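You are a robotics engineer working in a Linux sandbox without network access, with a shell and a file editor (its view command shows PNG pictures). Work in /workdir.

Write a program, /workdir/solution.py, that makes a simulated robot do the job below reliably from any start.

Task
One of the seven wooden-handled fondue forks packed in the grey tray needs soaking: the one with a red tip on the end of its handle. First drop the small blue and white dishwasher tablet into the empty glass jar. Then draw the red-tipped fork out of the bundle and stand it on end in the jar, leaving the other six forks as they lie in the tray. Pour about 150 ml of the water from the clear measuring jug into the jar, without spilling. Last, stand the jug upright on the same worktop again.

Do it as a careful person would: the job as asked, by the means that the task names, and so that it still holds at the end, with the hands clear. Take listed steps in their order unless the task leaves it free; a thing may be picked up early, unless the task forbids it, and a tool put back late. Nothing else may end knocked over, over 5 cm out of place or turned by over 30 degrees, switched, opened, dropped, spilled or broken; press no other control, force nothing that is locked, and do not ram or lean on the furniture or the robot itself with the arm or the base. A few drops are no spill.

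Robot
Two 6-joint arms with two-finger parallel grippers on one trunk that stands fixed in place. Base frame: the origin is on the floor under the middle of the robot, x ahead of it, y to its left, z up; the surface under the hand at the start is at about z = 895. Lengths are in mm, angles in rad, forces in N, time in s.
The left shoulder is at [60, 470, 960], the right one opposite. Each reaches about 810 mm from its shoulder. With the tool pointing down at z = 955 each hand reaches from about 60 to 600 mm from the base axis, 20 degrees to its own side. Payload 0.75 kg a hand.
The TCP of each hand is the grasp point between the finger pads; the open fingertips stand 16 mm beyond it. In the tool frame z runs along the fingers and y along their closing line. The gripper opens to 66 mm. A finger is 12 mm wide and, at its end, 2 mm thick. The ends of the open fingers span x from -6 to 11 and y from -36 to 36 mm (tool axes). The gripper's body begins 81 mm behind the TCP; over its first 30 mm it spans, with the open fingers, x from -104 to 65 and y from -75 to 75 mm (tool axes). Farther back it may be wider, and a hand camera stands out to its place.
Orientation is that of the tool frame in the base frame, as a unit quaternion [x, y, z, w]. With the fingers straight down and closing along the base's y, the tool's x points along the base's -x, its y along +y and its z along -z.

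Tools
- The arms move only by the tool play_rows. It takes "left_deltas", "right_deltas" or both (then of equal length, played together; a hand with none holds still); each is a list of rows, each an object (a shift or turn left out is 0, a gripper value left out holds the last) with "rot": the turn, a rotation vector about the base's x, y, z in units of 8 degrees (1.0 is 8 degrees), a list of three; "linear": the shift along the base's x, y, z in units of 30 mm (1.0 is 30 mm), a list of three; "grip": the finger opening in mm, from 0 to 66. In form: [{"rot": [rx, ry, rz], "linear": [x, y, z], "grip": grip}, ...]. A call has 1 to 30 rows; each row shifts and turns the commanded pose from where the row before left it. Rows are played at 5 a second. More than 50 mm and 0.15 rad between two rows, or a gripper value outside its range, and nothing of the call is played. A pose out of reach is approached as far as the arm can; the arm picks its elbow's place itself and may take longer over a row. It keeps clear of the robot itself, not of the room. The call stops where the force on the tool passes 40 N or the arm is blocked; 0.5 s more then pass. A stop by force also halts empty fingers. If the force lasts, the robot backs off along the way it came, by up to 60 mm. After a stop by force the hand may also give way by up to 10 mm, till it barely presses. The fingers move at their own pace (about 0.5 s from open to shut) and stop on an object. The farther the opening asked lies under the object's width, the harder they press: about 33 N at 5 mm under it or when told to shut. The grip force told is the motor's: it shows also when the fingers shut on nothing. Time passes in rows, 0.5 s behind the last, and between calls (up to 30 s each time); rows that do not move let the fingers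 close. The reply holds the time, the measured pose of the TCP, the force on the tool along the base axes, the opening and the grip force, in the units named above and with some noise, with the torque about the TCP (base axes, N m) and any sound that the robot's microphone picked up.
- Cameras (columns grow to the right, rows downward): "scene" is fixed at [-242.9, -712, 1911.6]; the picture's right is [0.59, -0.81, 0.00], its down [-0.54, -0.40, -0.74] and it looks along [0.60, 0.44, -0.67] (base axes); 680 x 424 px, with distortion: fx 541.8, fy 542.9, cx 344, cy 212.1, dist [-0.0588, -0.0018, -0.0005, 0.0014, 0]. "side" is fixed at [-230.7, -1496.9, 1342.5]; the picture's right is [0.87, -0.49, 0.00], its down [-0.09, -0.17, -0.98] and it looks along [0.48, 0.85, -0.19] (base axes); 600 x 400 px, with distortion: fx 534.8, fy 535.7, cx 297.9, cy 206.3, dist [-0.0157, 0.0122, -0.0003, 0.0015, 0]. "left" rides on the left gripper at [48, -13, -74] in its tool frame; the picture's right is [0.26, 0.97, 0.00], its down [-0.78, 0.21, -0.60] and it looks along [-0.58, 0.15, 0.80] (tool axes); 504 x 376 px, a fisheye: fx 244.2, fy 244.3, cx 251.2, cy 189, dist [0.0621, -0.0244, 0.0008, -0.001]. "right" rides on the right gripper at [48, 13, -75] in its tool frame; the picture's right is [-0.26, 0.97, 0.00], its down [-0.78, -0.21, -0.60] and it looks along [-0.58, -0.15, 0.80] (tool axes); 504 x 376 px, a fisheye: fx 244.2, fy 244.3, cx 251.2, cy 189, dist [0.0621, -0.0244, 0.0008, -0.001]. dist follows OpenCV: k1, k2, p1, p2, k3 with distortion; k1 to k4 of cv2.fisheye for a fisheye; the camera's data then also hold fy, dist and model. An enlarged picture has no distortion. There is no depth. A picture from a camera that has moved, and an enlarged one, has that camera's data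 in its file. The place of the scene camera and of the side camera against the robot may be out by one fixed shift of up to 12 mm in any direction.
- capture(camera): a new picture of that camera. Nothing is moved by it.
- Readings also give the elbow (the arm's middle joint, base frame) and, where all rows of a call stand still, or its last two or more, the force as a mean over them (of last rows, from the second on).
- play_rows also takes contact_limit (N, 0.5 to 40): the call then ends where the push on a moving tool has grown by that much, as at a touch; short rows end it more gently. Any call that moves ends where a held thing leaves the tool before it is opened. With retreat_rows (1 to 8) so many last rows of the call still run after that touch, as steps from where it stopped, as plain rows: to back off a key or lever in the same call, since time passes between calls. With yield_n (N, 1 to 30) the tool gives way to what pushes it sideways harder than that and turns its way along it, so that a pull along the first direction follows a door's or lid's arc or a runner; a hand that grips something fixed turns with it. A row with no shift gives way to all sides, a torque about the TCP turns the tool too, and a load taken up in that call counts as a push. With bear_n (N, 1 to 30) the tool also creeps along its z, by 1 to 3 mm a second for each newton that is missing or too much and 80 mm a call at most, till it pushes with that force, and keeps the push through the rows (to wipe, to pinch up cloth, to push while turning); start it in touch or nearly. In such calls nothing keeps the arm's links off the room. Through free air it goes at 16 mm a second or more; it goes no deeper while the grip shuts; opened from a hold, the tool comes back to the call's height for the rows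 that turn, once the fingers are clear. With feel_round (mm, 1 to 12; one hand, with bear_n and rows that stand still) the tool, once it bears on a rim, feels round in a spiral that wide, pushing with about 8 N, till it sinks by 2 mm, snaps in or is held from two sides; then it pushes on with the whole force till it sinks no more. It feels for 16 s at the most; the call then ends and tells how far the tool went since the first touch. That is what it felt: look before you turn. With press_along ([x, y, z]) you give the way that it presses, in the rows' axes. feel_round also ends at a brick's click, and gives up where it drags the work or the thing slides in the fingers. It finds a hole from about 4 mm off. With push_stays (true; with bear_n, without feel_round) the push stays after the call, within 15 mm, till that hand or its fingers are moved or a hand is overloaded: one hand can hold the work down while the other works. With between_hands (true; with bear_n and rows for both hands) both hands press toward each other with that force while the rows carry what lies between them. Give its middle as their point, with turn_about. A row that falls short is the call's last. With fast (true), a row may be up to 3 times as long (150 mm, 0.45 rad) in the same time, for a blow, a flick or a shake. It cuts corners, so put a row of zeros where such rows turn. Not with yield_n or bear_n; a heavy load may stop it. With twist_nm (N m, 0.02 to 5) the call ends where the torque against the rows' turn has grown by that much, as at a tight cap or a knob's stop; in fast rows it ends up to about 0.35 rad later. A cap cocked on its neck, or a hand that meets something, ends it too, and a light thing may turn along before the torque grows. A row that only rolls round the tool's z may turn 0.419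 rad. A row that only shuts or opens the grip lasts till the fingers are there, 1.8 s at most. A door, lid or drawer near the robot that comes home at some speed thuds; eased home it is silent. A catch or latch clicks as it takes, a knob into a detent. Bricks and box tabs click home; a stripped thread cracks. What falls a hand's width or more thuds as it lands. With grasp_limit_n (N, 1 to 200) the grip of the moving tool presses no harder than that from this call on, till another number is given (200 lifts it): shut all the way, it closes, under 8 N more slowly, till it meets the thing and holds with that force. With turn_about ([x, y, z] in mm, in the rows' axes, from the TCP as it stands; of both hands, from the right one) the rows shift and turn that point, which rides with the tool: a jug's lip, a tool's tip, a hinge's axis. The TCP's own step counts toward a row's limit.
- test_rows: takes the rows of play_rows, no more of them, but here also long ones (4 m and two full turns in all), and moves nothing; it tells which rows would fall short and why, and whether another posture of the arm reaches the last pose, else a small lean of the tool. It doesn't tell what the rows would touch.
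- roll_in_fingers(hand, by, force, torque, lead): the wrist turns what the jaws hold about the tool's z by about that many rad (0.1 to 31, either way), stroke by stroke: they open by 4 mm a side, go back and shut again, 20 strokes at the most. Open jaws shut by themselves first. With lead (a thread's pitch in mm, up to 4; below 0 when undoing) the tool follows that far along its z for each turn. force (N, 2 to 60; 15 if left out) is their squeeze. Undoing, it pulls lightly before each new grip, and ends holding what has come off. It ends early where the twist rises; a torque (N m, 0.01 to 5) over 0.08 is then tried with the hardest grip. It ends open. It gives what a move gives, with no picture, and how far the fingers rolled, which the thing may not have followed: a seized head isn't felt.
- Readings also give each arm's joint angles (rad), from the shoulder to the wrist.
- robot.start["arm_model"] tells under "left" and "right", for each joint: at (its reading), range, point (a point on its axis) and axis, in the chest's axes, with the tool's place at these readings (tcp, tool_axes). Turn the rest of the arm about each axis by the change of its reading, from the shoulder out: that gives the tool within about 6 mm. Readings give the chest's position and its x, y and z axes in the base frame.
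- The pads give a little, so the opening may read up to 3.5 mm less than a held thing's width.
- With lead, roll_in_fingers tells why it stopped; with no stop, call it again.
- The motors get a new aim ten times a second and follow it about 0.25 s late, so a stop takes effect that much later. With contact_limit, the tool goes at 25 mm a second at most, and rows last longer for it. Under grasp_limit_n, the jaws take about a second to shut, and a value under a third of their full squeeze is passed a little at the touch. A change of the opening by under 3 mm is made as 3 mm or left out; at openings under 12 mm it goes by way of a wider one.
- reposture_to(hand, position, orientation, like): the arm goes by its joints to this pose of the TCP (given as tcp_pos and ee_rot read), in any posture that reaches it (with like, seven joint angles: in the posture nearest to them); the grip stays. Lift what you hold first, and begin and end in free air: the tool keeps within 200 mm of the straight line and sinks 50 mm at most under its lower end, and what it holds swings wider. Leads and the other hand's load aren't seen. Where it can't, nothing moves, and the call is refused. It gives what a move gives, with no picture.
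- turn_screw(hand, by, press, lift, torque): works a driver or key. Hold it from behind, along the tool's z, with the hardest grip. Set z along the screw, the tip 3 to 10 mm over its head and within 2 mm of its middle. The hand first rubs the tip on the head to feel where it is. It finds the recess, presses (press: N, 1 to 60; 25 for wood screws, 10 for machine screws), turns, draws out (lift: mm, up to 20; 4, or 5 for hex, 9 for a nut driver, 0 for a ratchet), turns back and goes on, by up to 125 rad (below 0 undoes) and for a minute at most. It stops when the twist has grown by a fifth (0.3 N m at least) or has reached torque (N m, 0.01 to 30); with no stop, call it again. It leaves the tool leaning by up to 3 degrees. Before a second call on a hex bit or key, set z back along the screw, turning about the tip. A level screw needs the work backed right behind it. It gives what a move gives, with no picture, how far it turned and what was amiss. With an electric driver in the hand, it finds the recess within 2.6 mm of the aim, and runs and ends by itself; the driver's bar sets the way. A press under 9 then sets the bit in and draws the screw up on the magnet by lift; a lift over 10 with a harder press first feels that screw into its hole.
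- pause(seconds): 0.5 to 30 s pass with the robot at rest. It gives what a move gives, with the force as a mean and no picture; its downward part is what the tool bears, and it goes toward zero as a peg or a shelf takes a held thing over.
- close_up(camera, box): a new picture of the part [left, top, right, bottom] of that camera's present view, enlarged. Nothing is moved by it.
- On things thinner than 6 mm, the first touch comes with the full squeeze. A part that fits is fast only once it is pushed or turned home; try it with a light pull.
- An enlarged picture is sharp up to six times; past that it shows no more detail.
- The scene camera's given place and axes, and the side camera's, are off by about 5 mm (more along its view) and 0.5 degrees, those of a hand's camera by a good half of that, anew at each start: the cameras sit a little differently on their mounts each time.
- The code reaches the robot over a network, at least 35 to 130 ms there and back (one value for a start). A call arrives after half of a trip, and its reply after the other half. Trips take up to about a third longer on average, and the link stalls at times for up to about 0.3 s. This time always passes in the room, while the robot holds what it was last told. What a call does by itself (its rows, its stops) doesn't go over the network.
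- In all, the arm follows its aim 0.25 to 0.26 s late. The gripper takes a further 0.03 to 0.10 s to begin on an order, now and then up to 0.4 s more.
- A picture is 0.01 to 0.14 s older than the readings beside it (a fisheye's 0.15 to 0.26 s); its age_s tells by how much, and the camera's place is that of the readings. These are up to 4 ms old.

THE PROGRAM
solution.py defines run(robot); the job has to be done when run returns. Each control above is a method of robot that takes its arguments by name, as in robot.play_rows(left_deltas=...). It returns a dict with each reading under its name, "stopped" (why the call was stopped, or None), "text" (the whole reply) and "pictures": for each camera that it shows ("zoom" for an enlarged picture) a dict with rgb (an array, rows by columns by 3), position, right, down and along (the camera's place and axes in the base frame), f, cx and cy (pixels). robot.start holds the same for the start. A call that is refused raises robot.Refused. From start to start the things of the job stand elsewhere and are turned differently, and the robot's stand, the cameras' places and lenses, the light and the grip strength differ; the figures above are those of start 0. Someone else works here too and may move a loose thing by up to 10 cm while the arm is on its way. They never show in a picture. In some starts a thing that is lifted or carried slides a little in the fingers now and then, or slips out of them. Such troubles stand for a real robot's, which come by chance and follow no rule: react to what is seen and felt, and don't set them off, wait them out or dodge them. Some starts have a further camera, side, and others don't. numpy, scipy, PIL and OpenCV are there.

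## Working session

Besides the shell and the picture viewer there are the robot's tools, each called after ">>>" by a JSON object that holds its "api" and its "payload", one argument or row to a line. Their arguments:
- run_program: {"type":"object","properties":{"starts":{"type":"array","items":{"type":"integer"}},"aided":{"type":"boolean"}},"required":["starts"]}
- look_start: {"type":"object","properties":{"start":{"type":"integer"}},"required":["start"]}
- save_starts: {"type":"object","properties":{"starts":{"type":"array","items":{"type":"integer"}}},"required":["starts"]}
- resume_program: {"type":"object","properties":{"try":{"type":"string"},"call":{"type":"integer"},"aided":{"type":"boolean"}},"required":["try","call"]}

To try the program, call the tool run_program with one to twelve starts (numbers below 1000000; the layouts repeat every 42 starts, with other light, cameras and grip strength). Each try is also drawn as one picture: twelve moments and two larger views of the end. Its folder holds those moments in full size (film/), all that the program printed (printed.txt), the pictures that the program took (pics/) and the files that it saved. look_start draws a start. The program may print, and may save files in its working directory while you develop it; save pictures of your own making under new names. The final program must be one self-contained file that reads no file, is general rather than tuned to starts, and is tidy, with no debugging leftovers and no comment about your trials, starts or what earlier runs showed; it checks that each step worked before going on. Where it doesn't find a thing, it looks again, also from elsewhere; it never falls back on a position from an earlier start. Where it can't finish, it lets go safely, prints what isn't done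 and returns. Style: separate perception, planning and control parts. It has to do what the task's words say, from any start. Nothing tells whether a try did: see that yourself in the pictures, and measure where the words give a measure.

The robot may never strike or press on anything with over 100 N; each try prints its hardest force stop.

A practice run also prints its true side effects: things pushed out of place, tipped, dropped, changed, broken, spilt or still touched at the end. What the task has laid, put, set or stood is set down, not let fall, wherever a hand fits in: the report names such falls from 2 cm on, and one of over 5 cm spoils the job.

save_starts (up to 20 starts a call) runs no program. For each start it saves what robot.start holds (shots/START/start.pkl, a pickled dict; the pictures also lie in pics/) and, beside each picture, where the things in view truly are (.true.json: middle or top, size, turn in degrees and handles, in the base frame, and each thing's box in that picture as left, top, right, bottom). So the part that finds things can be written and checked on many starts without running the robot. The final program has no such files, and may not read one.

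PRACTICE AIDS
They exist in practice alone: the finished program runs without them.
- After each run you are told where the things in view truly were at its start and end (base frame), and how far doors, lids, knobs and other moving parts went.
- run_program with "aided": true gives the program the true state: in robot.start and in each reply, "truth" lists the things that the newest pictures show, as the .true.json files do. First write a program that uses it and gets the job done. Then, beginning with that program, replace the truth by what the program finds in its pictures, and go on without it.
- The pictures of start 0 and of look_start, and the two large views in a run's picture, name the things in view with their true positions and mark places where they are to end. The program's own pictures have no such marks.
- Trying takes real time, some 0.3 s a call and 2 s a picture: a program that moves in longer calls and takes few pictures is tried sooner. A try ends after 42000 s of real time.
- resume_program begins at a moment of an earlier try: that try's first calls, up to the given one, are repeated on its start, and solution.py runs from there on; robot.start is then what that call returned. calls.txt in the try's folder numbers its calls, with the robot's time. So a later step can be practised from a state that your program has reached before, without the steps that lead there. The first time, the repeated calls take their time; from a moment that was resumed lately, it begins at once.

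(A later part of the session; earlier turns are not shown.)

```bash
cd /workdir; cat parts/c_worktop.py parts/d_things.py
```

```text
# ======================================================================================
# Perception: the worktop's speckle as a ruler for every camera
# ======================================================================================

TOP = 895.0  # height of the worktop
MAP_FROM, MAP_SIZE = np.array([160, -700]), (760, 1360)  # one cell a millimetre


def on_top(xy, height=0.0):
    xy = np.asarray(xy, float)[..., :2]
    return np.concatenate([xy, np.full(xy.shape[:-1] + (1,), TOP + height)], -1)


def map_cells(step):
    x, y = [MAP_FROM[k] + (np.arange(MAP_SIZE[k] // step) + 0.5) * step - 0.5 for k in (0, 1)]
    return np.stack(np.meshgrid(x, y, indexing="ij"), -1)


def blur(image, sigma):
    return cv2.GaussianBlur(np.asarray(image, np.float32), (0, 0), sigma)


class TopView:
    """A picture laid out on the plane of the worktop."""

    def __init__(self, camera):
        cells = on_top(map_cells(4))
        pixels = camera.project(cells).astype(np.float32)
        seen = camera.sees(pixels) & ((cells - camera.position) @ camera.T[:3, 2] > 0)
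        J = np.stack([np.gradient(pixels, axis=0), np.gradient(pixels, axis=1)], -1).astype(float) / 4
        total, area = (J ** 2).sum((-1, -2)), np.abs(np.linalg.det(J))
        detail = np.sqrt(np.maximum(total - np.sqrt(np.maximum(total ** 2 - 4 * area ** 2, 0)), 0) / 2) * seen
        size = MAP_SIZE[::-1]
        self.camera = camera
        self.detail = cv2.resize(detail.astype(np.float32), size, interpolation=cv2.INTER_NEAREST)  # pixels per mm
        self.rgb = cv2.remap(camera.rgb, cv2.resize(pixels, size), None, cv2.INTER_LINEAR)
        grey = np.log(self.rgb.mean(-1, dtype=np.float32) + 12)
        self.speckle = np.clip(blur(grey, 1.0) - blur(grey, 5.0), -0.6, 0.6)
        slope = np.array(np.gradient(self.speckle))
        gx, gy = slope / np.maximum(np.hypot(*slope) / 0.12, 1)
        xx, xy, yy = blur(gx * gx, 4), blur(gx * gy, 4), blur(gy * gy, 4)
        self.grain = np.sqrt(np.maximum((xx + yy) / 2 - np.hypot((xx - yy) / 2, xy), 0))  # blind to straight edges
        self.grainy = (self.grain > 0.02) & (self.detail > 0.25)
        self.bare = (self.grain > 0.03) & (self.detail > 0.25)  # no glass in between


def white_balance(views):
    """The gains that make the worktop a middle grey in these views."""
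    colours = np.concatenate([blur(view.rgb, 4)[view.bare][::20] for view in views] + [np.full((1, 3), 100)])
    return (100 / np.median(colours, 0)).astype(np.float32)


def covered_cells(views, step):
    """The worktop's front edge, and the cells of the map in which no view shows the bare worktop."""
    bare = np.zeros(MAP_SIZE, bool)
    for view in views:
        colour = blur(view.rgb, 4)
        grey = (np.ptp(colour, axis=-1) < 0.2 * colour.max(-1)) & (colour.max(-1) < 160)
        bare |= cv2.morphologyEx((view.bare & grey).astype(np.uint8), cv2.MORPH_OPEN, np.ones((11, 11))) > 0
    share = bare.mean(1)
    front = MAP_FROM[0] + 3 + np.argmax(share > 0.4 * share.max())
    covered = cv2.resize(bare.astype(np.float32), None, fx=1 / step, fy=1 / step, interpolation=cv2.INTER_AREA) < 0.5
    return front, ndimage.binary_opening(covered, np.ones((2, 2)))


class Worktop:
    """A map of the speckle, against which a camera's true pose is found."""

    PATCH = 15

    def __init__(self, views):
        self.sum, self.weight = np.zeros(MAP_SIZE, np.float32), np.zeros(MAP_SIZE, np.float32)
        for view in views:
            self.add(view)

    def add(self, view, weight=1.0):
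        inner = cv2.distanceTransform(view.grainy.astype(np.uint8), cv2.DIST_L2, 3)
        weight = weight * np.clip(inner / 6 - 0.5, 0, 1) * np.minimum(view.detail, 1) ** 2
        self.sum += weight * view.speckle
        self.weight += weight
        self.speckle = self.sum / (self.weight + 1e-3)

    def _matches(self, view, reach, most):
        """Pairs of places, in the view and on the map, with the same speckle."""
        h = self.PATCH
        usable = cv2.blur(view.grainy.astype(np.float32), (2 * h, 2 * h)) > 0.93
        stride = int(np.clip(np.sqrt(usable.sum() / most), 8, 40))
        padded = np.pad(self.speckle, reach + h)
        pairs = []
        for i, j in np.argwhere(usable[h:-h:stride, h:-h:stride]) * stride + h:
            patch = view.speckle[i - h:i + h + 1, j - h:j + h + 1]
            around = padded[i:i + 2 * (reach + h) + 1, j:j + 2 * (reach + h) + 1]
            if around.std() < 0.02:
                continue
            r = cv2.matchTemplate(around + self._dither(around.shape), patch, cv2.TM_CCOEFF_NORMED)
            _, best, _, (b, a) = cv2.minMaxLoc(r)
            if best > 0.5 and 0 < a < 2 * reach and 0 < b < 2 * reach:
                da = (r[a - 1, b] - r[a + 1, b]) / (2 * (r[a - 1, b] + r[a + 1, b]) - 4 * best - 1e-9)
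                db = (r[a, b - 1] - r[a, b + 1]) / (2 * (r[a, b - 1] + r[a, b + 1]) - 4 * best - 1e-9)
                pairs.append((i, j, i + a + da - reach, j + b + db - reach))
        pairs = np.array(pairs).reshape(-1, 2, 2) + MAP_FROM
        return pairs[:, 0], pairs[:, 1]

    @staticmethod
    def _dither(shape):
        """Keeps the correlation defined where the map is blank."""
        return (np.indices(shape).sum(0) % 2).astype(np.float32) * 0.02

    def locate(self, camera, reaches, doubt):
        """Correct the camera's pose, thought to be off by doubt (mm); returns the matched pixels and places."""
        first = camera.T.copy()
        spread = doubt * np.array([1, 1, 1, 0.005, 0.005, 0.005])
        numbers = np.zeros(6)
        for reach in reaches:
            seen, places = self._matches(TopView(camera), reach, 150)
            agree = cv2.findHomography(seen, places, cv2.RANSAC, 4.0 if reach > 15 else 1.5)[1] if len(seen) >= 12 else None
            if agree is None or agree.sum() < 12:
                camera.T = first
                return None
            agree = agree.ravel() > 0
            pixels, places = camera.project(on_top(seen[agree])), on_top(places[agree])
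            numbers = optimize.least_squares(
                lambda n: np.r_[2 * (camera.project(places, nudged(first, n * spread)) - pixels).ravel(), n],
                numbers, loss="soft_l1").x
            camera.T = nudged(first, numbers * spread)
        return pixels, places


def finger_outline(opening):
    """The edges of the two fingers that the hand's camera sees against the room, in the tool frame."""
    edges = [([-1.7, 0, 14], [-11.3, 0, -46]), ([-1.5, 0, 16.1], [7, 0, 16.1]), ([8.8, 2, 14], [21.3, 12.8, -34])]
    return np.concatenate([strokes((np.array(edge) + [0, opening / 2 + 0.5, 0]) * [1, side, 1], 6)
                           for edge in edges for side in (-1, 1)])


def fit_mount(mount, shots):
    """The camera's true pose in the tool frame, from (picture, opening) pairs that show the fingers."""
    cameras = {}
    for shot, opening in shots:
        camera = cameras.setdefault(round(opening / 5), Camera(shot))
        camera.rgb, camera.T, camera.opening = np.maximum(camera.rgb, shot["rgb"]), mount, opening

    def outline(numbers, camera):
        return apply(mount @ inverse(nudged(mount, numbers)), finger_outline(camera.opening))

    spread = [2.5] * 3 + [0.3 * DEG] * 3
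    numbers, _ = fit_outline(outline, list(cameras.values()), np.zeros(6), spread, (7, 3, 1.5), depth=1.5)
    return nudged(mount, numbers)


class Calibration:
    """How one arm truly stands, given its readings: joint offsets, the shoulder's place and the camera's mount."""

    SPREAD = np.r_[np.array([0.8, 0.5, 0.5, 2.2, 1.6, 2.5]) * DEG, [2.5] * 3, [0.3 * DEG] * 3, [0.5] * 3]

    def __init__(self, kinematics, home, mount):
        self.kinematics, self.home, self.seat = kinematics, home, mount
        self.numbers = np.zeros(len(self.SPREAD))
        self.sightings = []  # joint readings, pixels, places on the worktop, camera

    def parts(self, numbers=None):
        """Joint offsets, shift of the shoulder, and camera mount; the tool's place reads about right at home."""
        n = (self.numbers if numbers is None else numbers) * self.SPREAD
        read, true = self.kinematics.forward(np.array([self.home, self.home + n[:6]]))[:, :3, 3]
        return n[:6], read - true + n[6:9], shifted(turned(self.seat, n[9:12], np.array([3.0, 0, 10])), n[12:])

    def camera_pose(self, q, numbers=None):
        offsets, shift, mount = self.parts(numbers)
        return shifted(self.kinematics.forward(q + offsets) @ mount, shift)

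    def add(self, q, pixels, places, camera):
        some = np.linspace(0, len(pixels) - 1, min(len(pixels), 40)).astype(int)
        self.sightings.append((q, pixels[some], places[some], camera))

    def misfit(self, numbers, move):
        errors = [(camera.project(move(places), self.camera_pose(q, numbers)) - pixels).ravel()
                  for q, pixels, places, camera in self.sightings]
        return np.concatenate(errors + [numbers])


def calibrate_together(scene_pose, calibrations):
    """Fit the scene camera's pose and the arms' offsets to the same sightings; returns that pose."""
    spread = np.r_[[9.0] * 3, [0.5 * DEG] * 3]

    def mover(numbers):
        true = nudged(scene_pose, numbers * spread)

        def move(places):
            rays = (places - scene_pose[:3, 3]) @ scene_pose[:3, :3] @ true[:3, :3].T
            return true[:3, 3] + rays * (TOP - true[2, 3]) / rays[:, 2:]
        return move

    def misfit(n):
        move = mover(n[:6])
        return np.concatenate([n[:6]] + [c.misfit(m, move) for c, m in zip(calibrations, np.split(n[6:], 2))])

    fit = optimize.least_squares(misfit, np.zeros(6 + 2 * len(Calibration.SPREAD))).x
    for calibration, numbers in zip(calibrations, np.split(fit[6:], 2)):
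        calibration.numbers = numbers
    return nudged(scene_pose, fit[:6] * spread)


# ======================================================================================
# Perception: the things of the job. Each has a frame at the middle of its foot, z upward;
# the jug's spout lies along x; the fork's frame is at its red tip, with z towards the prongs.
# ======================================================================================

TABLET_SIZE = np.array([36.0, 26.0, 14.0])
JAR_HEIGHT, JAR_FLOOR, JAR_BORE, JAR_MOUTH = 125.0, 6.0, 41.0, 35.0
JAR_PROFILE = np.array([(43, 2), (44, 10), (44, 97), (38, 110), (38, JAR_HEIGHT)])  # radius, height
JUG_HEIGHT = 140.0
JUG_PROFILE = np.array([(43, 1), (48, JUG_HEIGHT)])
JUG_HANDLE = np.array([(-52, 0, 118.7), (-73, 0, 117.5), (-83, 0, 114), (-88, 0, 105), (-87.3, 0, 87),
                       (-86.7, 0, 68), (-86, 0, 50), (-82, 0, 40), (-73, 0, 34.5), (-50, 0, 30)])
HANDLE_RADIUS = 6.2
FORK_LENGTH, FORK_HANDLE, FORK_RADIUS = 246.0, 100.0, 5.0
SURE = 0.95  # the evidence under an outline that shows a vessel is there


def standing(x, y, yaw=0.0, height=0.0):
    return pose(rotation(yaw * Z), on_top([x, y], height))


def yaw_of(T):
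    return np.arctan2(T[1, 0], T[0, 0])


def ring(radius, height, angles):
    return np.stack(np.broadcast_arrays(radius * np.cos(angles), radius * np.sin(angles), height), -1)


def facing_arc(eye, radius, height, half=70 * DEG, count=8):
    """The part of a level circle that faces the eye."""
    return strokes(ring(radius, height, np.arctan2(eye[1], eye[0]) + np.linspace(-half, half, count + 1)))


def vessel_outline(profile, eye):
    """Flanks, rim and foot of a round vessel, as seen from eye in its own frame."""
    heights = np.linspace(profile[0, 1] + 4, profile[-1, 1], 9)
    radii = np.interp(heights, profile[:, 1], profile[:, 0])
    bearing, aside = np.arctan2(eye[1], eye[0]), np.arccos(np.minimum(radii / np.hypot(*eye[:2]), 0.9))
    flanks = [strokes(ring(radii, heights, bearing + side * aside)) for side in (-1, 1)]
    return np.concatenate(flanks + [strokes(ring(*profile[-1], np.linspace(0.4, 2 * np.pi - 0.4, 19))),
                                    facing_arc(eye, *profile[0])])


def tube_outline(line, radius, eye):
    """The two flanks of a round bar along a line of points."""
    pieces = strokes(line)
    aside = radius * unit(np.cross(pieces[:, 1] - pieces[:, 0], pieces.mean(1) - eye))[:, None]
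    return np.concatenate([pieces + aside, pieces - aside])


def jar_outline(eye):
    return vessel_outline(JAR_PROFILE, eye)


def jug_body_outline(eye):
    return vessel_outline(JUG_PROFILE, eye)


def jug_outline(eye):
    return np.concatenate([jug_body_outline(eye), tube_outline(JUG_HANDLE, HANDLE_RADIUS, eye)])


def tablet_outline(eye):
    """The border of the blue upper half."""
    sides = []
    for out, along in ((X, Y), (-X, Y), (Y, X), (-Y, X)):
        middle = out * TABLET_SIZE / 2
        height = TABLET_SIZE[2] / (2 if (eye - middle) @ out > 0 else 1)
        sides.append(strokes(middle + height * Z + np.outer(np.linspace(-0.4, 0.4, 4), along * TABLET_SIZE)))
    return np.concatenate(sides)


def fork_outline(eye):
    across = unit(np.cross(Z, eye)) * FORK_RADIUS * 0.7
    ends = [[[*across[:2], z], [*-across[:2], z]] for z in (0.0, 10.0)]
    return np.concatenate([tube_outline(np.outer(np.linspace(2, FORK_HANDLE - 5, 9), Z), FORK_RADIUS, eye), ends])


def fit_thing(shape, T, cameras, shift, turn, reaches, depth=3.0, about=(0, 0, 0)):
    """Refine a thing's pose, doubtful by shift (mm) and turn (rad) along the base's axes; also the evidence."""
    spread = np.r_[np.broadcast_to(shift, 3), np.broadcast_to(turn, 3)].astype(float)
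    free, pivot = spread > 0, pose(p=about)

    def moved(numbers):
        six = np.zeros(6)
        six[free] = numbers
        return nudged(T @ pivot, six) @ inverse(pivot)

    def outline(numbers, camera):
        P = moved(numbers)
        return apply(P, shape(apply(inverse(P), camera.position)))

    cameras = [c for c in cameras if c.sees(c.project(outline(0 * spread[free], c))).mean() > 0.4]
    if not cameras:
        return T, 0.0
    numbers, evidence = fit_outline(outline, cameras, 0 * spread[free], spread[free], reaches, depth)
    return moved(numbers), float(np.mean(np.sort(evidence)[::-1][:(len(evidence) + 1) // 2]))


def grid(low, high, step):
    return np.stack(np.meshgrid(*[np.arange(a, b, step) for a, b in zip(low, high)]), -1).reshape(-1, 2)


def peaks(points, scores, apart, count):
    """The best points, no two of them near each other."""
    chosen = []
    while len(chosen) < count and len(points):
        chosen.append(points[np.argmax(scores)])
        far = np.linalg.norm(points - chosen[-1], axis=1) > apart
        points, scores = points[far], scores[far]
    return chosen


def veiled_places(views, places, count):
    """Those of some places where something round, pale and of a jar's size dims the worktop's speckle."""
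    turn = np.r_[np.linspace(-90, 90, 7), [-90, 90] * 3, np.linspace(90, 270, 7)] * DEG
    height = np.r_[np.zeros(7), np.repeat([30, 60, 90], 2), np.full(7, 120)]
    scores = np.zeros(len(places))
    for view in views:
        eye = view.camera.position
        angles = np.arctan2(eye[1] - places[:, 1], eye[0] - places[:, 0])[:, None] + turn

        def behind(layer, radius):
            points = on_top(places)[:, None] + ring(radius, height, angles)
            ground = eye + (points - eye) * ((eye[2] - TOP) / np.maximum(eye[2] - points[..., 2], 1))[..., None]
            return sample(np.pad(layer[1:-1, 1:-1].astype(np.float32), 1), (ground[..., :2] - MAP_FROM)[..., ::-1])

        colour = blur(view.rgb, 3)
        pale = (np.ptp(colour, axis=-1) < 0.25 * colour.max(-1)) & (colour.max(-1) > 60) & (view.detail > 0.25)
        inside = behind(view.bare, 32) + behind(view.bare, 12)
        scores += (behind(view.bare, 57) * behind(pale & ~view.bare, 32) - 0.5 * inside).sum(1)
    return peaks(places[scores > 0], scores[scores > 0], 50, count)


def handle_yaw(xy, cameras):
    """The jug's turn at which its handle is best seen."""
    yaws = np.arange(0, 360, 4) * DEG
    poses, total = [standing(*xy, yaw) for yaw in yaws], np.zeros(len(yaws))
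    for camera in cameras:
        space = [apply(T, tube_outline(JUG_HANDLE, HANDLE_RADIUS, apply(inverse(T), camera.position))) for T in poses]
        scale = camera.focal[0] / np.linalg.norm(on_top(xy, 70) - camera.position)
        ends = camera.project(np.concatenate(space))
        score = edge_evidence(camera, ends, np.linspace(-2, 2, 7) * scale, max(4 * scale, 2.5))[0]
        score = np.minimum(np.sqrt(np.maximum(score.max(1), 0)), 1.2).reshape(len(yaws), 2, -1).min(1).mean(1)
        total += score - np.median(score)
    return yaws[np.argmax(total)]


def vessel_fits(shape, places, cameras):
    """(evidence, pose) of a round vessel fitted at each place, the best first."""
    fits = [fit_thing(shape, standing(*xy), cameras, (8, 8, 0), 0, (16, 6, 3))[::-1] for xy in places]
    return sorted(fits, key=lambda fit: -fit[0])


def with_handle(body, cameras):
    """The jug's whole pose, given that of its round body."""
    T = standing(*body[:2, 3], handle_yaw(body[:2, 3], cameras))
    return fit_thing(jug_outline, T, cameras, (2, 2, 0), (0, 0, 0.1), (5, 2))[0]


def find_vessels(cameras, views):
    """The jar and the jug, anywhere on the worktop; None for both if one is missing."""
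    places = veiled_places(views, grid([250, -430], [720, 340], 6), 5)
    pairs = [(min(a, b), a + b, jar, jug) for a, jar in vessel_fits(jar_outline, places, cameras)
             for b, jug in vessel_fits(jug_body_outline, places, cameras) if np.linalg.norm(jar[:2, 3] - jug[:2, 3]) > 80]
    weaker, _, jar, jug = max(pairs, key=lambda pair: pair[1], default=(0, 0, None, None))
    return (jar, with_handle(jug, cameras)) if weaker > SURE else (None, None)


def refind_vessel(shape, last, other, cameras):
    """A vessel that stood at last and may have been moved a hand's width, though not onto the other; or None."""
    places = last[:2, 3] + grid([-126, -126], [127, 127], 6)
    places = places[np.linalg.norm(places - other[:2, 3], axis=1) > 80]
    places = [last[:2, 3]] + veiled_places([TopView(camera) for camera in cameras], places, 3)
    fits = vessel_fits(shape, places, cameras)
    print("      refind", [(round(e, 2), (T[:2, 3] - last[:2, 3]).round(1).tolist()) for e, T in fits])  #DBG
    return fits[0][1] if fits[0][0] > SURE else None


def colour_blobs(camera, mask, height, least, most):
    """Patches of a mask with an area between least and most (mm2), as points at a height over the worktop."""
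    count, labels, stats, _ = cv2.connectedComponentsWithStats(mask.astype(np.uint8))
    blobs = []
    for label in np.flatnonzero(stats[1:, cv2.CC_STAT_AREA] >= 6) + 1:
        pixels = np.argwhere(labels == label)[:, ::-1]
        points = camera.on_level(pixels, TOP + height)
        area = len(pixels) * (np.linalg.norm(points.mean(0) - camera.position) / camera.focal[0]) ** 2
        if least < area < most and camera.sees(pixels).all() and np.all(np.abs(points.mean(0)[:2] - [450, -50]) < [330, 560]):
            blobs.append(points)
    return blobs


def agreed(points, within):
    """The mean of the largest group of points that lie together, or None."""
    if not len(points):
        return None
    points = np.array(points)
    near = np.linalg.norm(points[:, None] - points, axis=-1) < within
    return points[near[np.argmax(near.sum(1))]].mean(0)


def channels(camera):
    return np.moveaxis(blur(camera.rgb, 0.7) + 8, -1, 0)


def find_tablet(cameras, height=0.0, near=None, within=np.inf):
    """The tablet lying at a height over the worktop, within some distance of a place; or None."""
    middles = []
    for camera in cameras:
        r, g, b = channels(camera)
        blue = (b > 1.35 * r) & (g > 1.15 * r) & (b > g) & (b > 70)
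        middles += [blob.mean(0) for blob in colour_blobs(camera, blue, height + 11, 300, 1700)]
    middle = agreed([middle for middle in middles if near is None or np.linalg.norm(middle[:2] - near[:2]) < within], 15)
    if middle is None:
        return None
    fits = [fit_thing(tablet_outline, standing(*middle[:2], yaw, height), cameras, (4, 4, 0), (0, 0, 0.3), (6, 3, 1.5), 2.0)
            for yaw in np.arange(0, 180, 30) * DEG]
    return max(fits, key=lambda fit: fit[1])[0]


def red_tips(camera, height):
    r, g, b = channels(camera)
    return [blob.mean(0) for blob in colour_blobs(camera, (r > 1.75 * g) & (b > 0.8 * g) & (r > 70), height, 30, 260)]


def find_fork(cameras):
    """The red-tipped fork with its handle resting on the tray's rim, or None."""
    tip = agreed([tip for camera in cameras for tip in red_tips(camera, 36)], 8)
    if tip is None:
        return None
    ways = [np.cos(7 * DEG) * heading(yaw) - np.sin(7 * DEG) * Z for yaw in np.arange(0, 360, 1.5) * DEG]
    lines = tip + np.array(ways)[:, None] * np.arange(10, FORK_HANDLE - 10, 2)[:, None]
    wood = 0
    for camera in cameras:
        r, _, b = channels(camera)
        pixels = camera.project(lines)
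        wood = wood + ((sample(r / b, pixels) > 1.3) & camera.sees(pixels)).mean(1)
    way = ways[np.argmax(ndimage.gaussian_filter1d(wood, 1.5, mode="wrap"))]
    T = pose(tool_axes(way, Z), tip - 4.5 * way - Z)
    return fit_thing(fork_outline, T, cameras, (2, 2, 1), (0.01, 0.01, 0.03), (3, 1.5), 2.0)[0]
```

```bash
cd /workdir; cat parts/f_space.py parts/g_plans.py
```

```text
# ======================================================================================
# Planning: the free space, and ways through it. Bodies are arrays of balls (x, y, z, radius).
# ======================================================================================

LOW = 45.0  # nothing that lies on the front of the worktop stands higher
NO_BALLS = np.zeros((0, 4))
FINGER_BALLS = np.array([(3.5, 1, 11, 5.5), (4.5, 2.5, 1, 7.5), (5, 4, -11, 10), (6, 5.5, -26, 14), (8, 7, -44, 19)])
HAND_BALLS = np.array([(0, -58, -84, 23), (0, -20, -84, 26), (0, 20, -84, 26), (0, 58, -84, 23),
                       (-84, 0, -114, 30), (-45, 0, -125, 18), (0, 0, -118, 32), (0, 0, -162, 38)], float)


def balls(points, radius):
    points = np.asarray(points, float)
    return np.concatenate([points, np.broadcast_to(radius, points.shape[:-1])[..., None]], -1)


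def placed(T, body):
    """A body at a pose, or at each of many poses."""
    return balls(np.einsum("...ij,nj->...ni", T[..., :3, :3], body[:, :3]) + T[..., None, :3, 3], body[:, 3])


def gaps(body, other):
    """The least distance between two bodies."""
    apart = np.linalg.norm(body[..., :, None, :3] - other[..., None, :, :3], axis=-1)
    return (apart - body[..., :, None, 3] - other[..., None, :, 3]).min((-1, -2), initial=np.inf)


TABLET_BALLS = balls([(-7, 0, 7), (7, 0, 7)], 16)
FORK_BALLS = balls(np.outer(np.linspace(4, FORK_LENGTH - 4, 18), Z), 7)
HANDLE_BALLS = balls(JUG_HANDLE, 9)
JUG_BALLS = np.concatenate([balls(ring(r, z, np.arange(8) * np.pi / 4), 16) for r, z in
                            ((30, 14), (32, 52), (33, 90), (35, 127))] + [HANDLE_BALLS, balls([(51, 0, 135)], 8)])


class Figure:
    """An arm as balls, with its fingers at some opening (None leaves them out) and with what it holds."""

    def __init__(self, arm, opening, held=NO_BALLS):
        self.kinematics = arm.kinematics
        camera = balls([apply(arm.mount, [0, 0, -8])], 17)
        fingers = [] if opening is None else [(FINGER_BALLS + [0, opening / 2, 0, 0]) * [1, side, 1, 1] for side in (-1, 1)]
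        self.hand = np.concatenate([HAND_BALLS, camera, *fingers, held])

    def at(self, q):
        """The links and the hand at joint angles (n, 6)."""
        elbow, wrist, T, _ = self.kinematics.chain(q)
        joints = np.stack([np.broadcast_to(self.kinematics.shoulder, elbow.shape), elbow, wrist], -2)
        shares = np.array([(1, 0, 0), (0.7, 0.3, 0), (0.35, 0.65, 0), (0, 1, 0), (0, 0.8, 0.2), (0, 0.6, 0.4),
                           (0, 0.4, 0.6), (0, 0.2, 0.8), (0, 0, 1)])
        return balls(shares @ joints, np.array([75, 50, 50, 50, 38, 36, 40, 36, 38])), placed(T, self.hand)

    def whole(self, q):
        return np.concatenate(self.at(np.atleast_2d(q)), 1).reshape(-1, 4)


def ease(kinematics, q):
    """1 in a comfortable posture, down to 0 at a joint's end, a straight wrist or a stretched elbow."""
    bend = q[..., 2] + kinematics.fore_zero - kinematics.upper_zero
    measures = [(kinematics.slack(q) - 0.04) / 0.25, (q[..., 4] - 0.2) / 0.35, (bend - 0.4) / 0.5]
    return np.nan_to_num(np.minimum(np.min(measures, 0), 1), nan=-1.0)


class Room:
    """What stands still: the wall, the cupboards over the worktop, and whatever hides the worktop's back half."""

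    CELL, TALL = 10, 260.0
    BACK_HALF, CUPBOARDS, WALL = 310, 230, 600  # from the worktop's front edge
    CUPBOARD_FOOT = 1375.0

    def __init__(self, front, covered):
        self.front, self.covered = front, covered
        back = map_cells(self.CELL)[..., 0] > front + self.BACK_HALF
        self.to_tall = ndimage.distance_transform_edt(~(covered & back)) * self.CELL - self.CELL
        self.to_covered = ndimage.distance_transform_edt(~covered) * self.CELL - self.CELL

    def _lookup(self, layer, points):
        cells = (points[..., :2] - MAP_FROM + 0.5) / self.CELL - 0.5
        return ndimage.map_coordinates(layer, np.moveaxis(cells, -1, 0), order=1, mode="nearest")

    def bare_around(self, points):
        return self._lookup(self.to_covered, np.asarray(points, float))

    def distance(self, points):
        x, z = points[..., 0] - self.front, points[..., 2]
        return np.min([beside_or_over(self._lookup(self.to_tall, points), z - TOP - self.TALL),
                       beside_or_over(self.CUPBOARDS - x, self.CUPBOARD_FOOT - z), self.WALL - x], 0)


def beside_or_over(beside, over):
    """The distance from a block, given how far a point lies beside it and over it."""
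    return np.hypot(np.maximum(beside, 0), np.maximum(over, 0)) + np.minimum(np.maximum(beside, over), 0)


class Space:
    """Where a figure may go among the room, upright vessels (pose, radius, height) and other bodies."""

    def __init__(self, figure, room, vessels=(), bodies=(), low=False):
        self.figure, self.room, self.vessels, self.low = figure, room, vessels, low
        self.bodies = np.concatenate([NO_BALLS, *bodies])

    def clearance(self, q):
        """How far the figure is from touching anything, at joint angles (n, 6); -1 in a bad posture."""
        result = np.full(len(q), -1.0)
        good = ease(self.figure.kinematics, q) > 0
        links, hand = self.figure.at(q[good])
        body = np.concatenate([links[:, 2:], hand], 1)
        points, height = body[..., :3], body[..., 2] - TOP
        distances = [self.room.distance(points)]
        if self.low:
            distances.append(beside_or_over(self.room.bare_around(points), height - LOW))
            distances.append(height + 20)
        else:
            distances.append(height - LOW)
        for T, radius, top in self.vessels:
            distances.append(beside_or_over(np.linalg.norm(points[..., :2] - T[:2, 3], axis=-1) - radius, height - top))
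        result[good] = np.min([(np.min(distances, 0) - body[..., 3]).min(1), gaps(body, self.bodies),
                               gaps(hand, links[:, :7]) + 20], 0)
        return result

    def route(self, start, goal, low, high, scale, joints=lambda states: states):
        """A short way between two states by way of others between low and high, as joint angles; or None.

        scale turns a state's numbers into something like mm; joints gives the joint angles of states.
        """
        chance = np.random.default_rng(0)
        nearby = np.linspace(start, goal, 200) + chance.normal(size=(200, len(start))) * 110 / scale
        states = np.vstack([start, goal, np.clip(nearby, low, high), chance.uniform(low, high, (500, len(start)))])
        room = self.clearance(joints(states))

        def leg(a, b):
            count = int(np.abs((states[b] - states[a]) * scale).max() / 12) + 2
            return joints(np.linspace(states[a], states[b], count))

        for margin in (35, 22, 12):
            nodes = np.r_[0, 1, 2 + np.flatnonzero(room[2:] > margin + 5)[:160]]
            lengths = np.linalg.norm((states[nodes, None] - states[nodes]) * scale, axis=-1) + 60
            passed = {}
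            for _ in range(250):
                before = csgraph.dijkstra(lengths, indices=0, return_predecessors=True)[1]
                if before[1] < 0:
                    break
                way = [1]
                while way[0]:
                    way.insert(0, before[way[0]])
                for a, b in zip(way, way[1:]):
                    if (a, b) not in passed:
                        q = leg(nodes[a], nodes[b])
                        ahead = np.linalg.norm((states[nodes[a]] - states[nodes[b]]) * scale) * np.linspace(0, 1, len(q))
                        need = np.minimum(room[nodes[a]] - 2 + 0.1 * ahead, room[nodes[b]] - 2 + 0.1 * ahead[::-1])
                        if np.any(self.clearance(q) < np.minimum(need, margin)) or np.abs(np.diff(q, axis=0)).max() > 0.25:
                            lengths[a, b] = lengths[b, a] = np.inf
                            break
                        passed[a, b] = q
                else:
                    return np.concatenate([passed[a, b] for a, b in zip(way, way[1:])])
        return None

    def joint_route(self, start, goal):
        kinematics = self.figure.kinematics
        low, high = np.minimum(start, goal) - 0.6, np.maximum(start, goal) + 0.6
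        low, high = np.maximum(low, kinematics.low), np.minimum(high, kinematics.high)
        return self.route(start, goal, low, high, np.array([450, 450, 350, 170, 200, 110]))


# ======================================================================================
# Planning: which hand takes each thing, how, and how it brings it to the jar
# ======================================================================================

PAD = np.array([3.5, 0.0, 9.0])  # the middle of the fingertips' pads, in the tool frame
FORK_HOLD = 45.0  # from the red tip
FORK_OPENING, HANDLE_OPENING, RIM_OPENING = 17.0, 30.0, 30.0
JUG_LIP = np.array([48.0, 0.0, JUG_HEIGHT])
CARRY_HEIGHT = 85.0
# The jug's tilt in degrees, and how far its lip is then short of the jar's middle and over the jar's rim
POURING_ARC = np.array([(0, 75, 95), (20, 55, 85), (40, 28, 58), (52, 14, 36), (62, 10, 27), (82, 10, 17), (100, 10, 17)], float)


class Scene:
    """Where the things of the job are thought to be; a thing in a hand or in the jar is None."""

    def __init__(self, arms, front, covered, tablet, fork, jar, jug):
        self.arms, self.tablet, self.fork, self.jar, self.jug = arms, tablet, fork, jar, jug
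        self.fork_in_jar = None
        cells = map_cells(Room.CELL)
        for centre, radius in ((jar[:2, 3], 65), (jug[:2, 3], 72), (apply(jug, [-75, 0, 0])[:2], 35), (tablet[:2, 3], 30)):
            covered = covered & (np.linalg.norm(cells - centre, axis=-1) > radius)
        self.room = Room(front, covered & (cells[..., 0] > front))

    def other(self, arm):
        return next(other for other in self.arms if other is not arm)

    def space(self, arm, opening, held=NO_BALLS, without=(), low=False):
        """The free space of an arm, leaving out the things named in without."""
        vessels, bodies = [], []
        if "other arm" not in without:
            bodies.append(Figure(self.other(arm), 66).whole(self.other(arm).q))
        if "jar" not in without:
            vessels.append((self.jar, 44, JAR_HEIGHT))
        if "fork" not in without and self.fork_in_jar is not None:
            bodies.append(placed(self.jar @ self.fork_in_jar, FORK_BALLS))
        if "jug" not in without:
            vessels.append((self.jug, 48, JUG_HEIGHT))
            bodies.append(placed(self.jug, JUG_BALLS[-len(HANDLE_BALLS) - 1:]))
        return Space(Figure(arm, opening, held), self.room, vessels, bodies, low)


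def merit(space, poses, least=6.0, enough=30.0):
    """For candidates (..., k, 4, 4) of k poses in a row: 0 to 2 for room and ease; minus infinity if impossible."""
    q = space.figure.kinematics.solve(poses)
    easy = ease(space.figure.kinematics, q).min(-1)
    good = (easy > 0.08) & (np.abs(np.diff(q, axis=-2)).max((-1, -2), initial=0) < 0.9)
    clear = np.full(easy.shape, -1.0)
    clear[good] = space.clearance(q[good].reshape(-1, 6)).reshape(-1, q.shape[-2]).min(-1)
    return np.where(clear > least, easy + np.minimum(clear, enough) / enough, -np.inf)


def best(choices):
    """The choice with the highest merit, which each holds first, without that; None if all are impossible."""
    choices = [choice for choice in choices if np.isfinite(choice[0])]
    return max(choices, key=lambda choice: choice[0])[1:] if choices else None


def pinch(R, point):
    """The tool's pose with its pads on a point."""
    return pose(R, np.asarray(point, float) - R @ PAD)


def backed(T, distance):
    return shifted(T, -distance * T[:3, 2])


def tablet_grasps():
    """(tool in the tablet's frame, width between the fingers, handicap)."""
    for quarter in range(4):
        for lean in np.array([0, 15, -15, 30, -30, 45, 55]) * DEG:
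            height = 3 + 7 * np.cos(lean) + 5 * abs(np.sin(lean))
            yield pinch(tool_facing(quarter * np.pi / 2, lean), height * Z), TABLET_SIZE[1 - quarter % 2], 0.4 * (quarter % 2) + 0.4 * abs(lean)


def plan_tablet(scene):
    """The arm, its grasp and the tablet's width in it."""
    choices = []
    for arm in scene.arms:
        if plan_drop(scene, arm) is not None:
            for grasp, width, handicap in tablet_grasps():
                G = scene.tablet @ grasp
                space = scene.space(arm, width + 16, without=["other arm"], low=True)
                score = merit(space, np.array([G, backed(G, 60), shifted(G, 90 * Z)]), 2, 15)
                choices.append((score - handicap, arm, grasp, width))
    return best(choices)


def drop_poses(jar, R):
    """Over the jar's mouth, and in it."""
    return np.array([pinch(R, apply(jar, (JAR_HEIGHT + up) * Z)) for up in (55, -10)])


def plan_drop(scene, arm):
    """How the tool is turned over the jar."""
    leans, yaws = grid([0, -180], [50, 180], 15).T * DEG
    turns = [tool_facing(yaw, lean) for yaw, lean in zip(yaws, leans)]
    poses = np.array([drop_poses(scene.jar, R) for R in turns])
    scores = merit(scene.space(arm, None, without=["other arm"]), poses) - 0.6 * leans
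    scores -= 0.1 * np.abs(np.nan_to_num(arm.kinematics.solve(poses[:, 0])[:, 5]))
    return turns[np.argmax(scores)] if np.isfinite(scores.max()) else None


def fork_grasp(angle):
    """The tool in the fork's frame, its fingers at an angle to the fork and the prongs in its camera's view."""
    return pinch(tool_axes(np.cos(angle) * Z - np.sin(angle) * Y, -X), FORK_HOLD * Z)


def fork_poses(fork, grasp):
    """The tool where it looks at the fork, just over the grasp, and in the grasp."""
    G = fork @ grasp
    return np.array([shifted(G, 55 * Z - 35 * fork[:3, 2]), shifted(G, 25 * Z), G])


def standing_poses(jar, foot, lean, tilt_in):
    """The fork on its way into the jar, till its prongs are on the place foot and it leans by lean (vectors)."""
    poses = []
    for share, height in ((0, JAR_HEIGHT + 22), (0, JAR_HEIGHT - 15), (0.4, 60), (1, foot[2])):
        R = rotation(np.cross(Z, share * lean + (1 - share) * tilt_in * min(height / 110, 1))) @ np.diag([1, -1, -1])
        poses.append(pose(R, jar[:3, 3] + [*share * foot[:2], height] - FORK_LENGTH * R[:, 2]))
    return np.array(poses)


def footholds(direction, tablet=None):
    """(handicap, place on the jar's floor) for the prongs, off the tablet and so that the fork leans in a direction."""
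    holds = []
    for aside in np.array([0, 25, -25, 50, -50, 80, -80]) * DEG:
        for radius in (12, 18, 24, 30):
            foot = (JAR_FLOOR + 3) * Z - radius * heading(direction + aside)
            gap = 6 if radius > 20 else 0
            if tablet is not None:
                gap = min(beside_or_over(*(np.abs(apply(inverse(tablet), foot)[:2]) - TABLET_SIZE[:2] / 2)) - 6, 6)
            holds.append((0.4 * aside ** 2 + radius / 60 + 0.1 * (6 - max(gap, -2)), foot + (gap < 2) * TABLET_SIZE[2] * Z))
    return [min(holds[k:k + 4], key=lambda hold: hold[0]) for k in range(0, len(holds), 4)]


def plan_standing(scene, arm, grasp, holds):
    """The merit and the tool's poses that stand the fork, held with grasp, on one of the footholds in the jar."""
    toward_arm = unit((arm.kinematics.shoulder - scene.jar[:3, 3]) * [1, 1, 0])
    poses, handicaps = [], []
    for handicap, foot in holds:
        lean = -unit([*foot[:2], 0]) * np.arctan2(np.hypot(*foot[:2]) + JAR_MOUTH - 9, JAR_HEIGHT - foot[2])
        for tilt in np.array([0, 12, 24]) * DEG:
            forks = standing_poses(scene.jar, foot, lean, tilt * toward_arm)
            for roll in np.arange(0, 360, 15) * DEG:
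                tools = forks @ pose(rotation(roll * Z)) @ grasp
                poses.append([*tools, backed(tools[-1], 45)])
                handicaps.append(handicap + tilt)
    scores = merit(scene.space(arm, FORK_OPENING, without=["other arm", "fork"]), np.array(poses)) - handicaps
    return scores.max(), poses[np.argmax(scores)]


def plan_fork(scene, holds):
    """The arm and its grasp."""
    choices = []
    for arm in scene.arms:
        for angle in np.array([35, 45, 55, 65, 75, 85]) * DEG:
            grasp = fork_grasp(angle)
            poses = fork_poses(scene.fork, grasp)
            score = min(merit(scene.space(arm, None, without=["other arm"], low=True), poses, 0, 15),
                        merit(scene.space(arm, FORK_OPENING, without=["other arm"]), shifted(poses[-1], 110 * Z)[None]))
            if np.isfinite(score):
                choices.append((score + plan_standing(scene, arm, grasp, holds)[0] - 0.6 * abs(angle - 1), arm, grasp))
    return best(choices)


def handle_grasps():
    """The tool in the jug's frame. Taken from the side, the handle cannot swivel between the fingers."""
    return np.array([shifted(pinch(tool_facing(side * bearing * DEG, (90 - pitch) * DEG), [-87, 0, 94 - pitch / 5]),
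                             14 * tool_facing(side * bearing * DEG, (90 - pitch) * DEG)[:, 2])
                     for side in (-1, 1) for bearing in (58, 70, 82) for pitch in (20, 30, 40)])


def rim_grasps():
    """The tool in the jug's frame, one finger inside the wall and one outside, clear of spout and handle."""
    grasps = []
    for place in np.array([40, 65, 90, 115, 140, -40, -65, -90, -115, -140]) * DEG:
        for side in (-1, 1):
            for lean in np.array([20, 40]) * DEG:
                R = tool_facing(place + side * np.pi / 2, lean)
                grasps.append(shifted(pinch(R, 46 * heading(place) + (JUG_HEIGHT - 10) * Z), 14 * R[:, 2]))
    return np.array(grasps)


def pouring_pose(jar, direction, tilt):
    """The jug with its lip over the jar, its spout pointing in a direction, at a tilt."""
    short, over = [np.interp(tilt / DEG, POURING_ARC[:, 0], POURING_ARC[:, k]) for k in (1, 2)]
    R = rotation(direction * Z) @ rotation(tilt * Y)
    return pose(R, jar[:3, 3] + (JAR_HEIGHT + over) * Z - short * heading(direction) - R @ JUG_LIP)


POUR_DIRECTIONS = np.arange(0, 360, 15) * DEG


def pouring_merits(scene, arm, grasp):
    """The merit of pouring in each of the directions with the jug held in a grasp."""
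    tilts = np.array([0, 20, 40, 55, 70, 80, 90]) * DEG
    poses = np.array([[pouring_pose(scene.jar, direction, tilt) for tilt in tilts] for direction in POUR_DIRECTIONS]) @ grasp
    held = placed(inverse(grasp), JUG_BALLS)
    return np.minimum(merit(scene.space(arm, 10, held, without=["other arm", "jug", "jar"]), poses, 10),
                      merit(scene.space(arm, 10, without=["other arm", "jug"]), poses, 15))


def taking_merits(scene, arm, jugs, grasps, opening):
    """The merit of each grasp of the jug at each of some poses, from the approach to the lift."""
    G = jugs[:, None] @ grasps
    back, up = np.zeros_like(G), np.zeros_like(G)
    back[..., :3, 3], up[..., 2, 3] = -65 * G[..., :3, 2], CARRY_HEIGHT
    return merit(scene.space(arm, opening, without=["other arm", "jug"], low=True), np.stack([G + back, G, G + up], 2), 4, 20)


def free_places(scene, near, within):
    """Places on the bare worktop, well off its edge, where the jug can stand and be turned."""
    places = near + grid([-within] * 2, [within + 1] * 2, 30)
    tall = scene.room.distance(on_top(places, 70))
    return places[(scene.room.bare_around(places) > 60) & (tall > 85) & (places[:, 0] > scene.room.front + 90)
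                  & (np.linalg.norm(places - scene.jar[:2, 3], axis=1) > 135)]


def carrying_route(scene, arm, grasp, start, goal):
    """Joint angles that carry the jug, upright, from one pose to another; or None."""
    space = scene.space(arm, 10, placed(inverse(grasp), JUG_BALLS), without=["jug"])

    def joints(states):
        T = np.tile(np.eye(4), (len(states), 1, 1))
        T[:, :3, :3], T[:, :3, 3] = Kinematics.about(2, states[:, 3]), states[:, :3]
        return arm.kinematics.solve(T @ grasp)

    turn = wrap(yaw_of(goal) - yaw_of(start))
    for way in (turn, turn - 2 * np.pi * np.sign(turn)):
        a, b = np.r_[start[:3, 3], yaw_of(start)], np.r_[goal[:3, 3], yaw_of(start) + way]
        low, high = np.minimum(a, b) - [220, 120, 0, 0.8], np.maximum(a, b) + [60, 120, 150, 0.8]
        path = space.route(a, b, low, high, np.array([1, 1, 1, 130]), joints)
        if path is not None:
            return path
    return None


def find_pourers(scene):
    """(merit for each direction, arm, grasp) of all handle grasps with which the jar can be filled."""
    pourers = [(pouring_merits(scene, arm, grasp), arm, grasp) for arm in scene.arms for grasp in handle_grasps()]
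    return [pourer for pourer in pourers if pourer[0].max() > 0.8]


def plan_pour(scene, pourers, least):
    """The arm, its grasp of the jug as it stands, and the direction to pour in; None if nothing has the least merit."""
    choices = []
    for pouring, arm, grasp in pourers:
        taking = taking_merits(scene, arm, scene.jug[None], grasp[None], HANDLE_OPENING)[0, 0]
        if taking > least:
            choices.append((taking + 2 * pouring.max(), arm, grasp, POUR_DIRECTIONS[np.argmax(pouring)]))
    for _, arm, grasp, direction in sorted(choices, key=lambda choice: -choice[0])[:6]:
        if carrying_route(scene, arm, grasp, shifted(scene.jug, CARRY_HEIGHT * Z), pouring_pose(scene.jar, direction, 0)) is not None:
            return arm, grasp, direction
    return None


def plan_restaging(scene, pourers):
    """The arm, its grasp and its opening, and a new pose of the jug in which its handle is easier to take."""
    here = scene.jug[:2, 3]
    jugs = np.array([standing(*place, yaw) for place in free_places(scene, here, 210) for yaw in np.arange(0, 360, 20) * DEG])
    if not len(jugs):
        return None
    top = sorted(pourers, key=lambda pourer: -pourer[0].max())[:10]
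    worth = np.max([taking_merits(scene, arm, jugs, grasp[None], HANDLE_OPENING)[:, 0] + 2 * pouring.max()
                    for pouring, arm, grasp in top], 0)
    nearer = -np.linalg.norm(jugs[:, :2, 3] - top[0][1].kinematics.shoulder[:2], axis=1) / 200
    turn = np.abs(wrap(np.arctan2(jugs[:, 1, 0], jugs[:, 0, 0]) - yaw_of(scene.jug)))
    worth = np.where(np.isfinite(worth), worth - np.linalg.norm(jugs[:, :2, 3] - here, axis=1) / 600 - 0.1 * turn, nearer)
    choices = []
    for arm in scene.arms:
        for grasps, opening, bonus in ((handle_grasps(), HANDLE_OPENING, 0.3), (rim_grasps(), RIM_OPENING, 0.0)):
            taking = taking_merits(scene, arm, scene.jug[None], grasps, opening)[0]
            for k in np.argsort(-taking)[:min(np.isfinite(taking).sum(), 10)]:
                scores = worth + bonus + np.minimum(taking_merits(scene, arm, jugs, grasps[k][None], opening)[:, 0], taking[k])
                choices += [(scores[j], arm, grasps[k], opening, jugs[j]) for j in np.argsort(-scores)[:2] if np.isfinite(scores[j])]
    for _, arm, grasp, opening, jug in sorted(choices, key=lambda choice: -choice[0])[:10]:
        if carrying_route(scene, arm, grasp, *[shifted(T, CARRY_HEIGHT * Z) for T in (scene.jug, jug)]) is not None:
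            return arm, grasp, opening, jug
    return None
```

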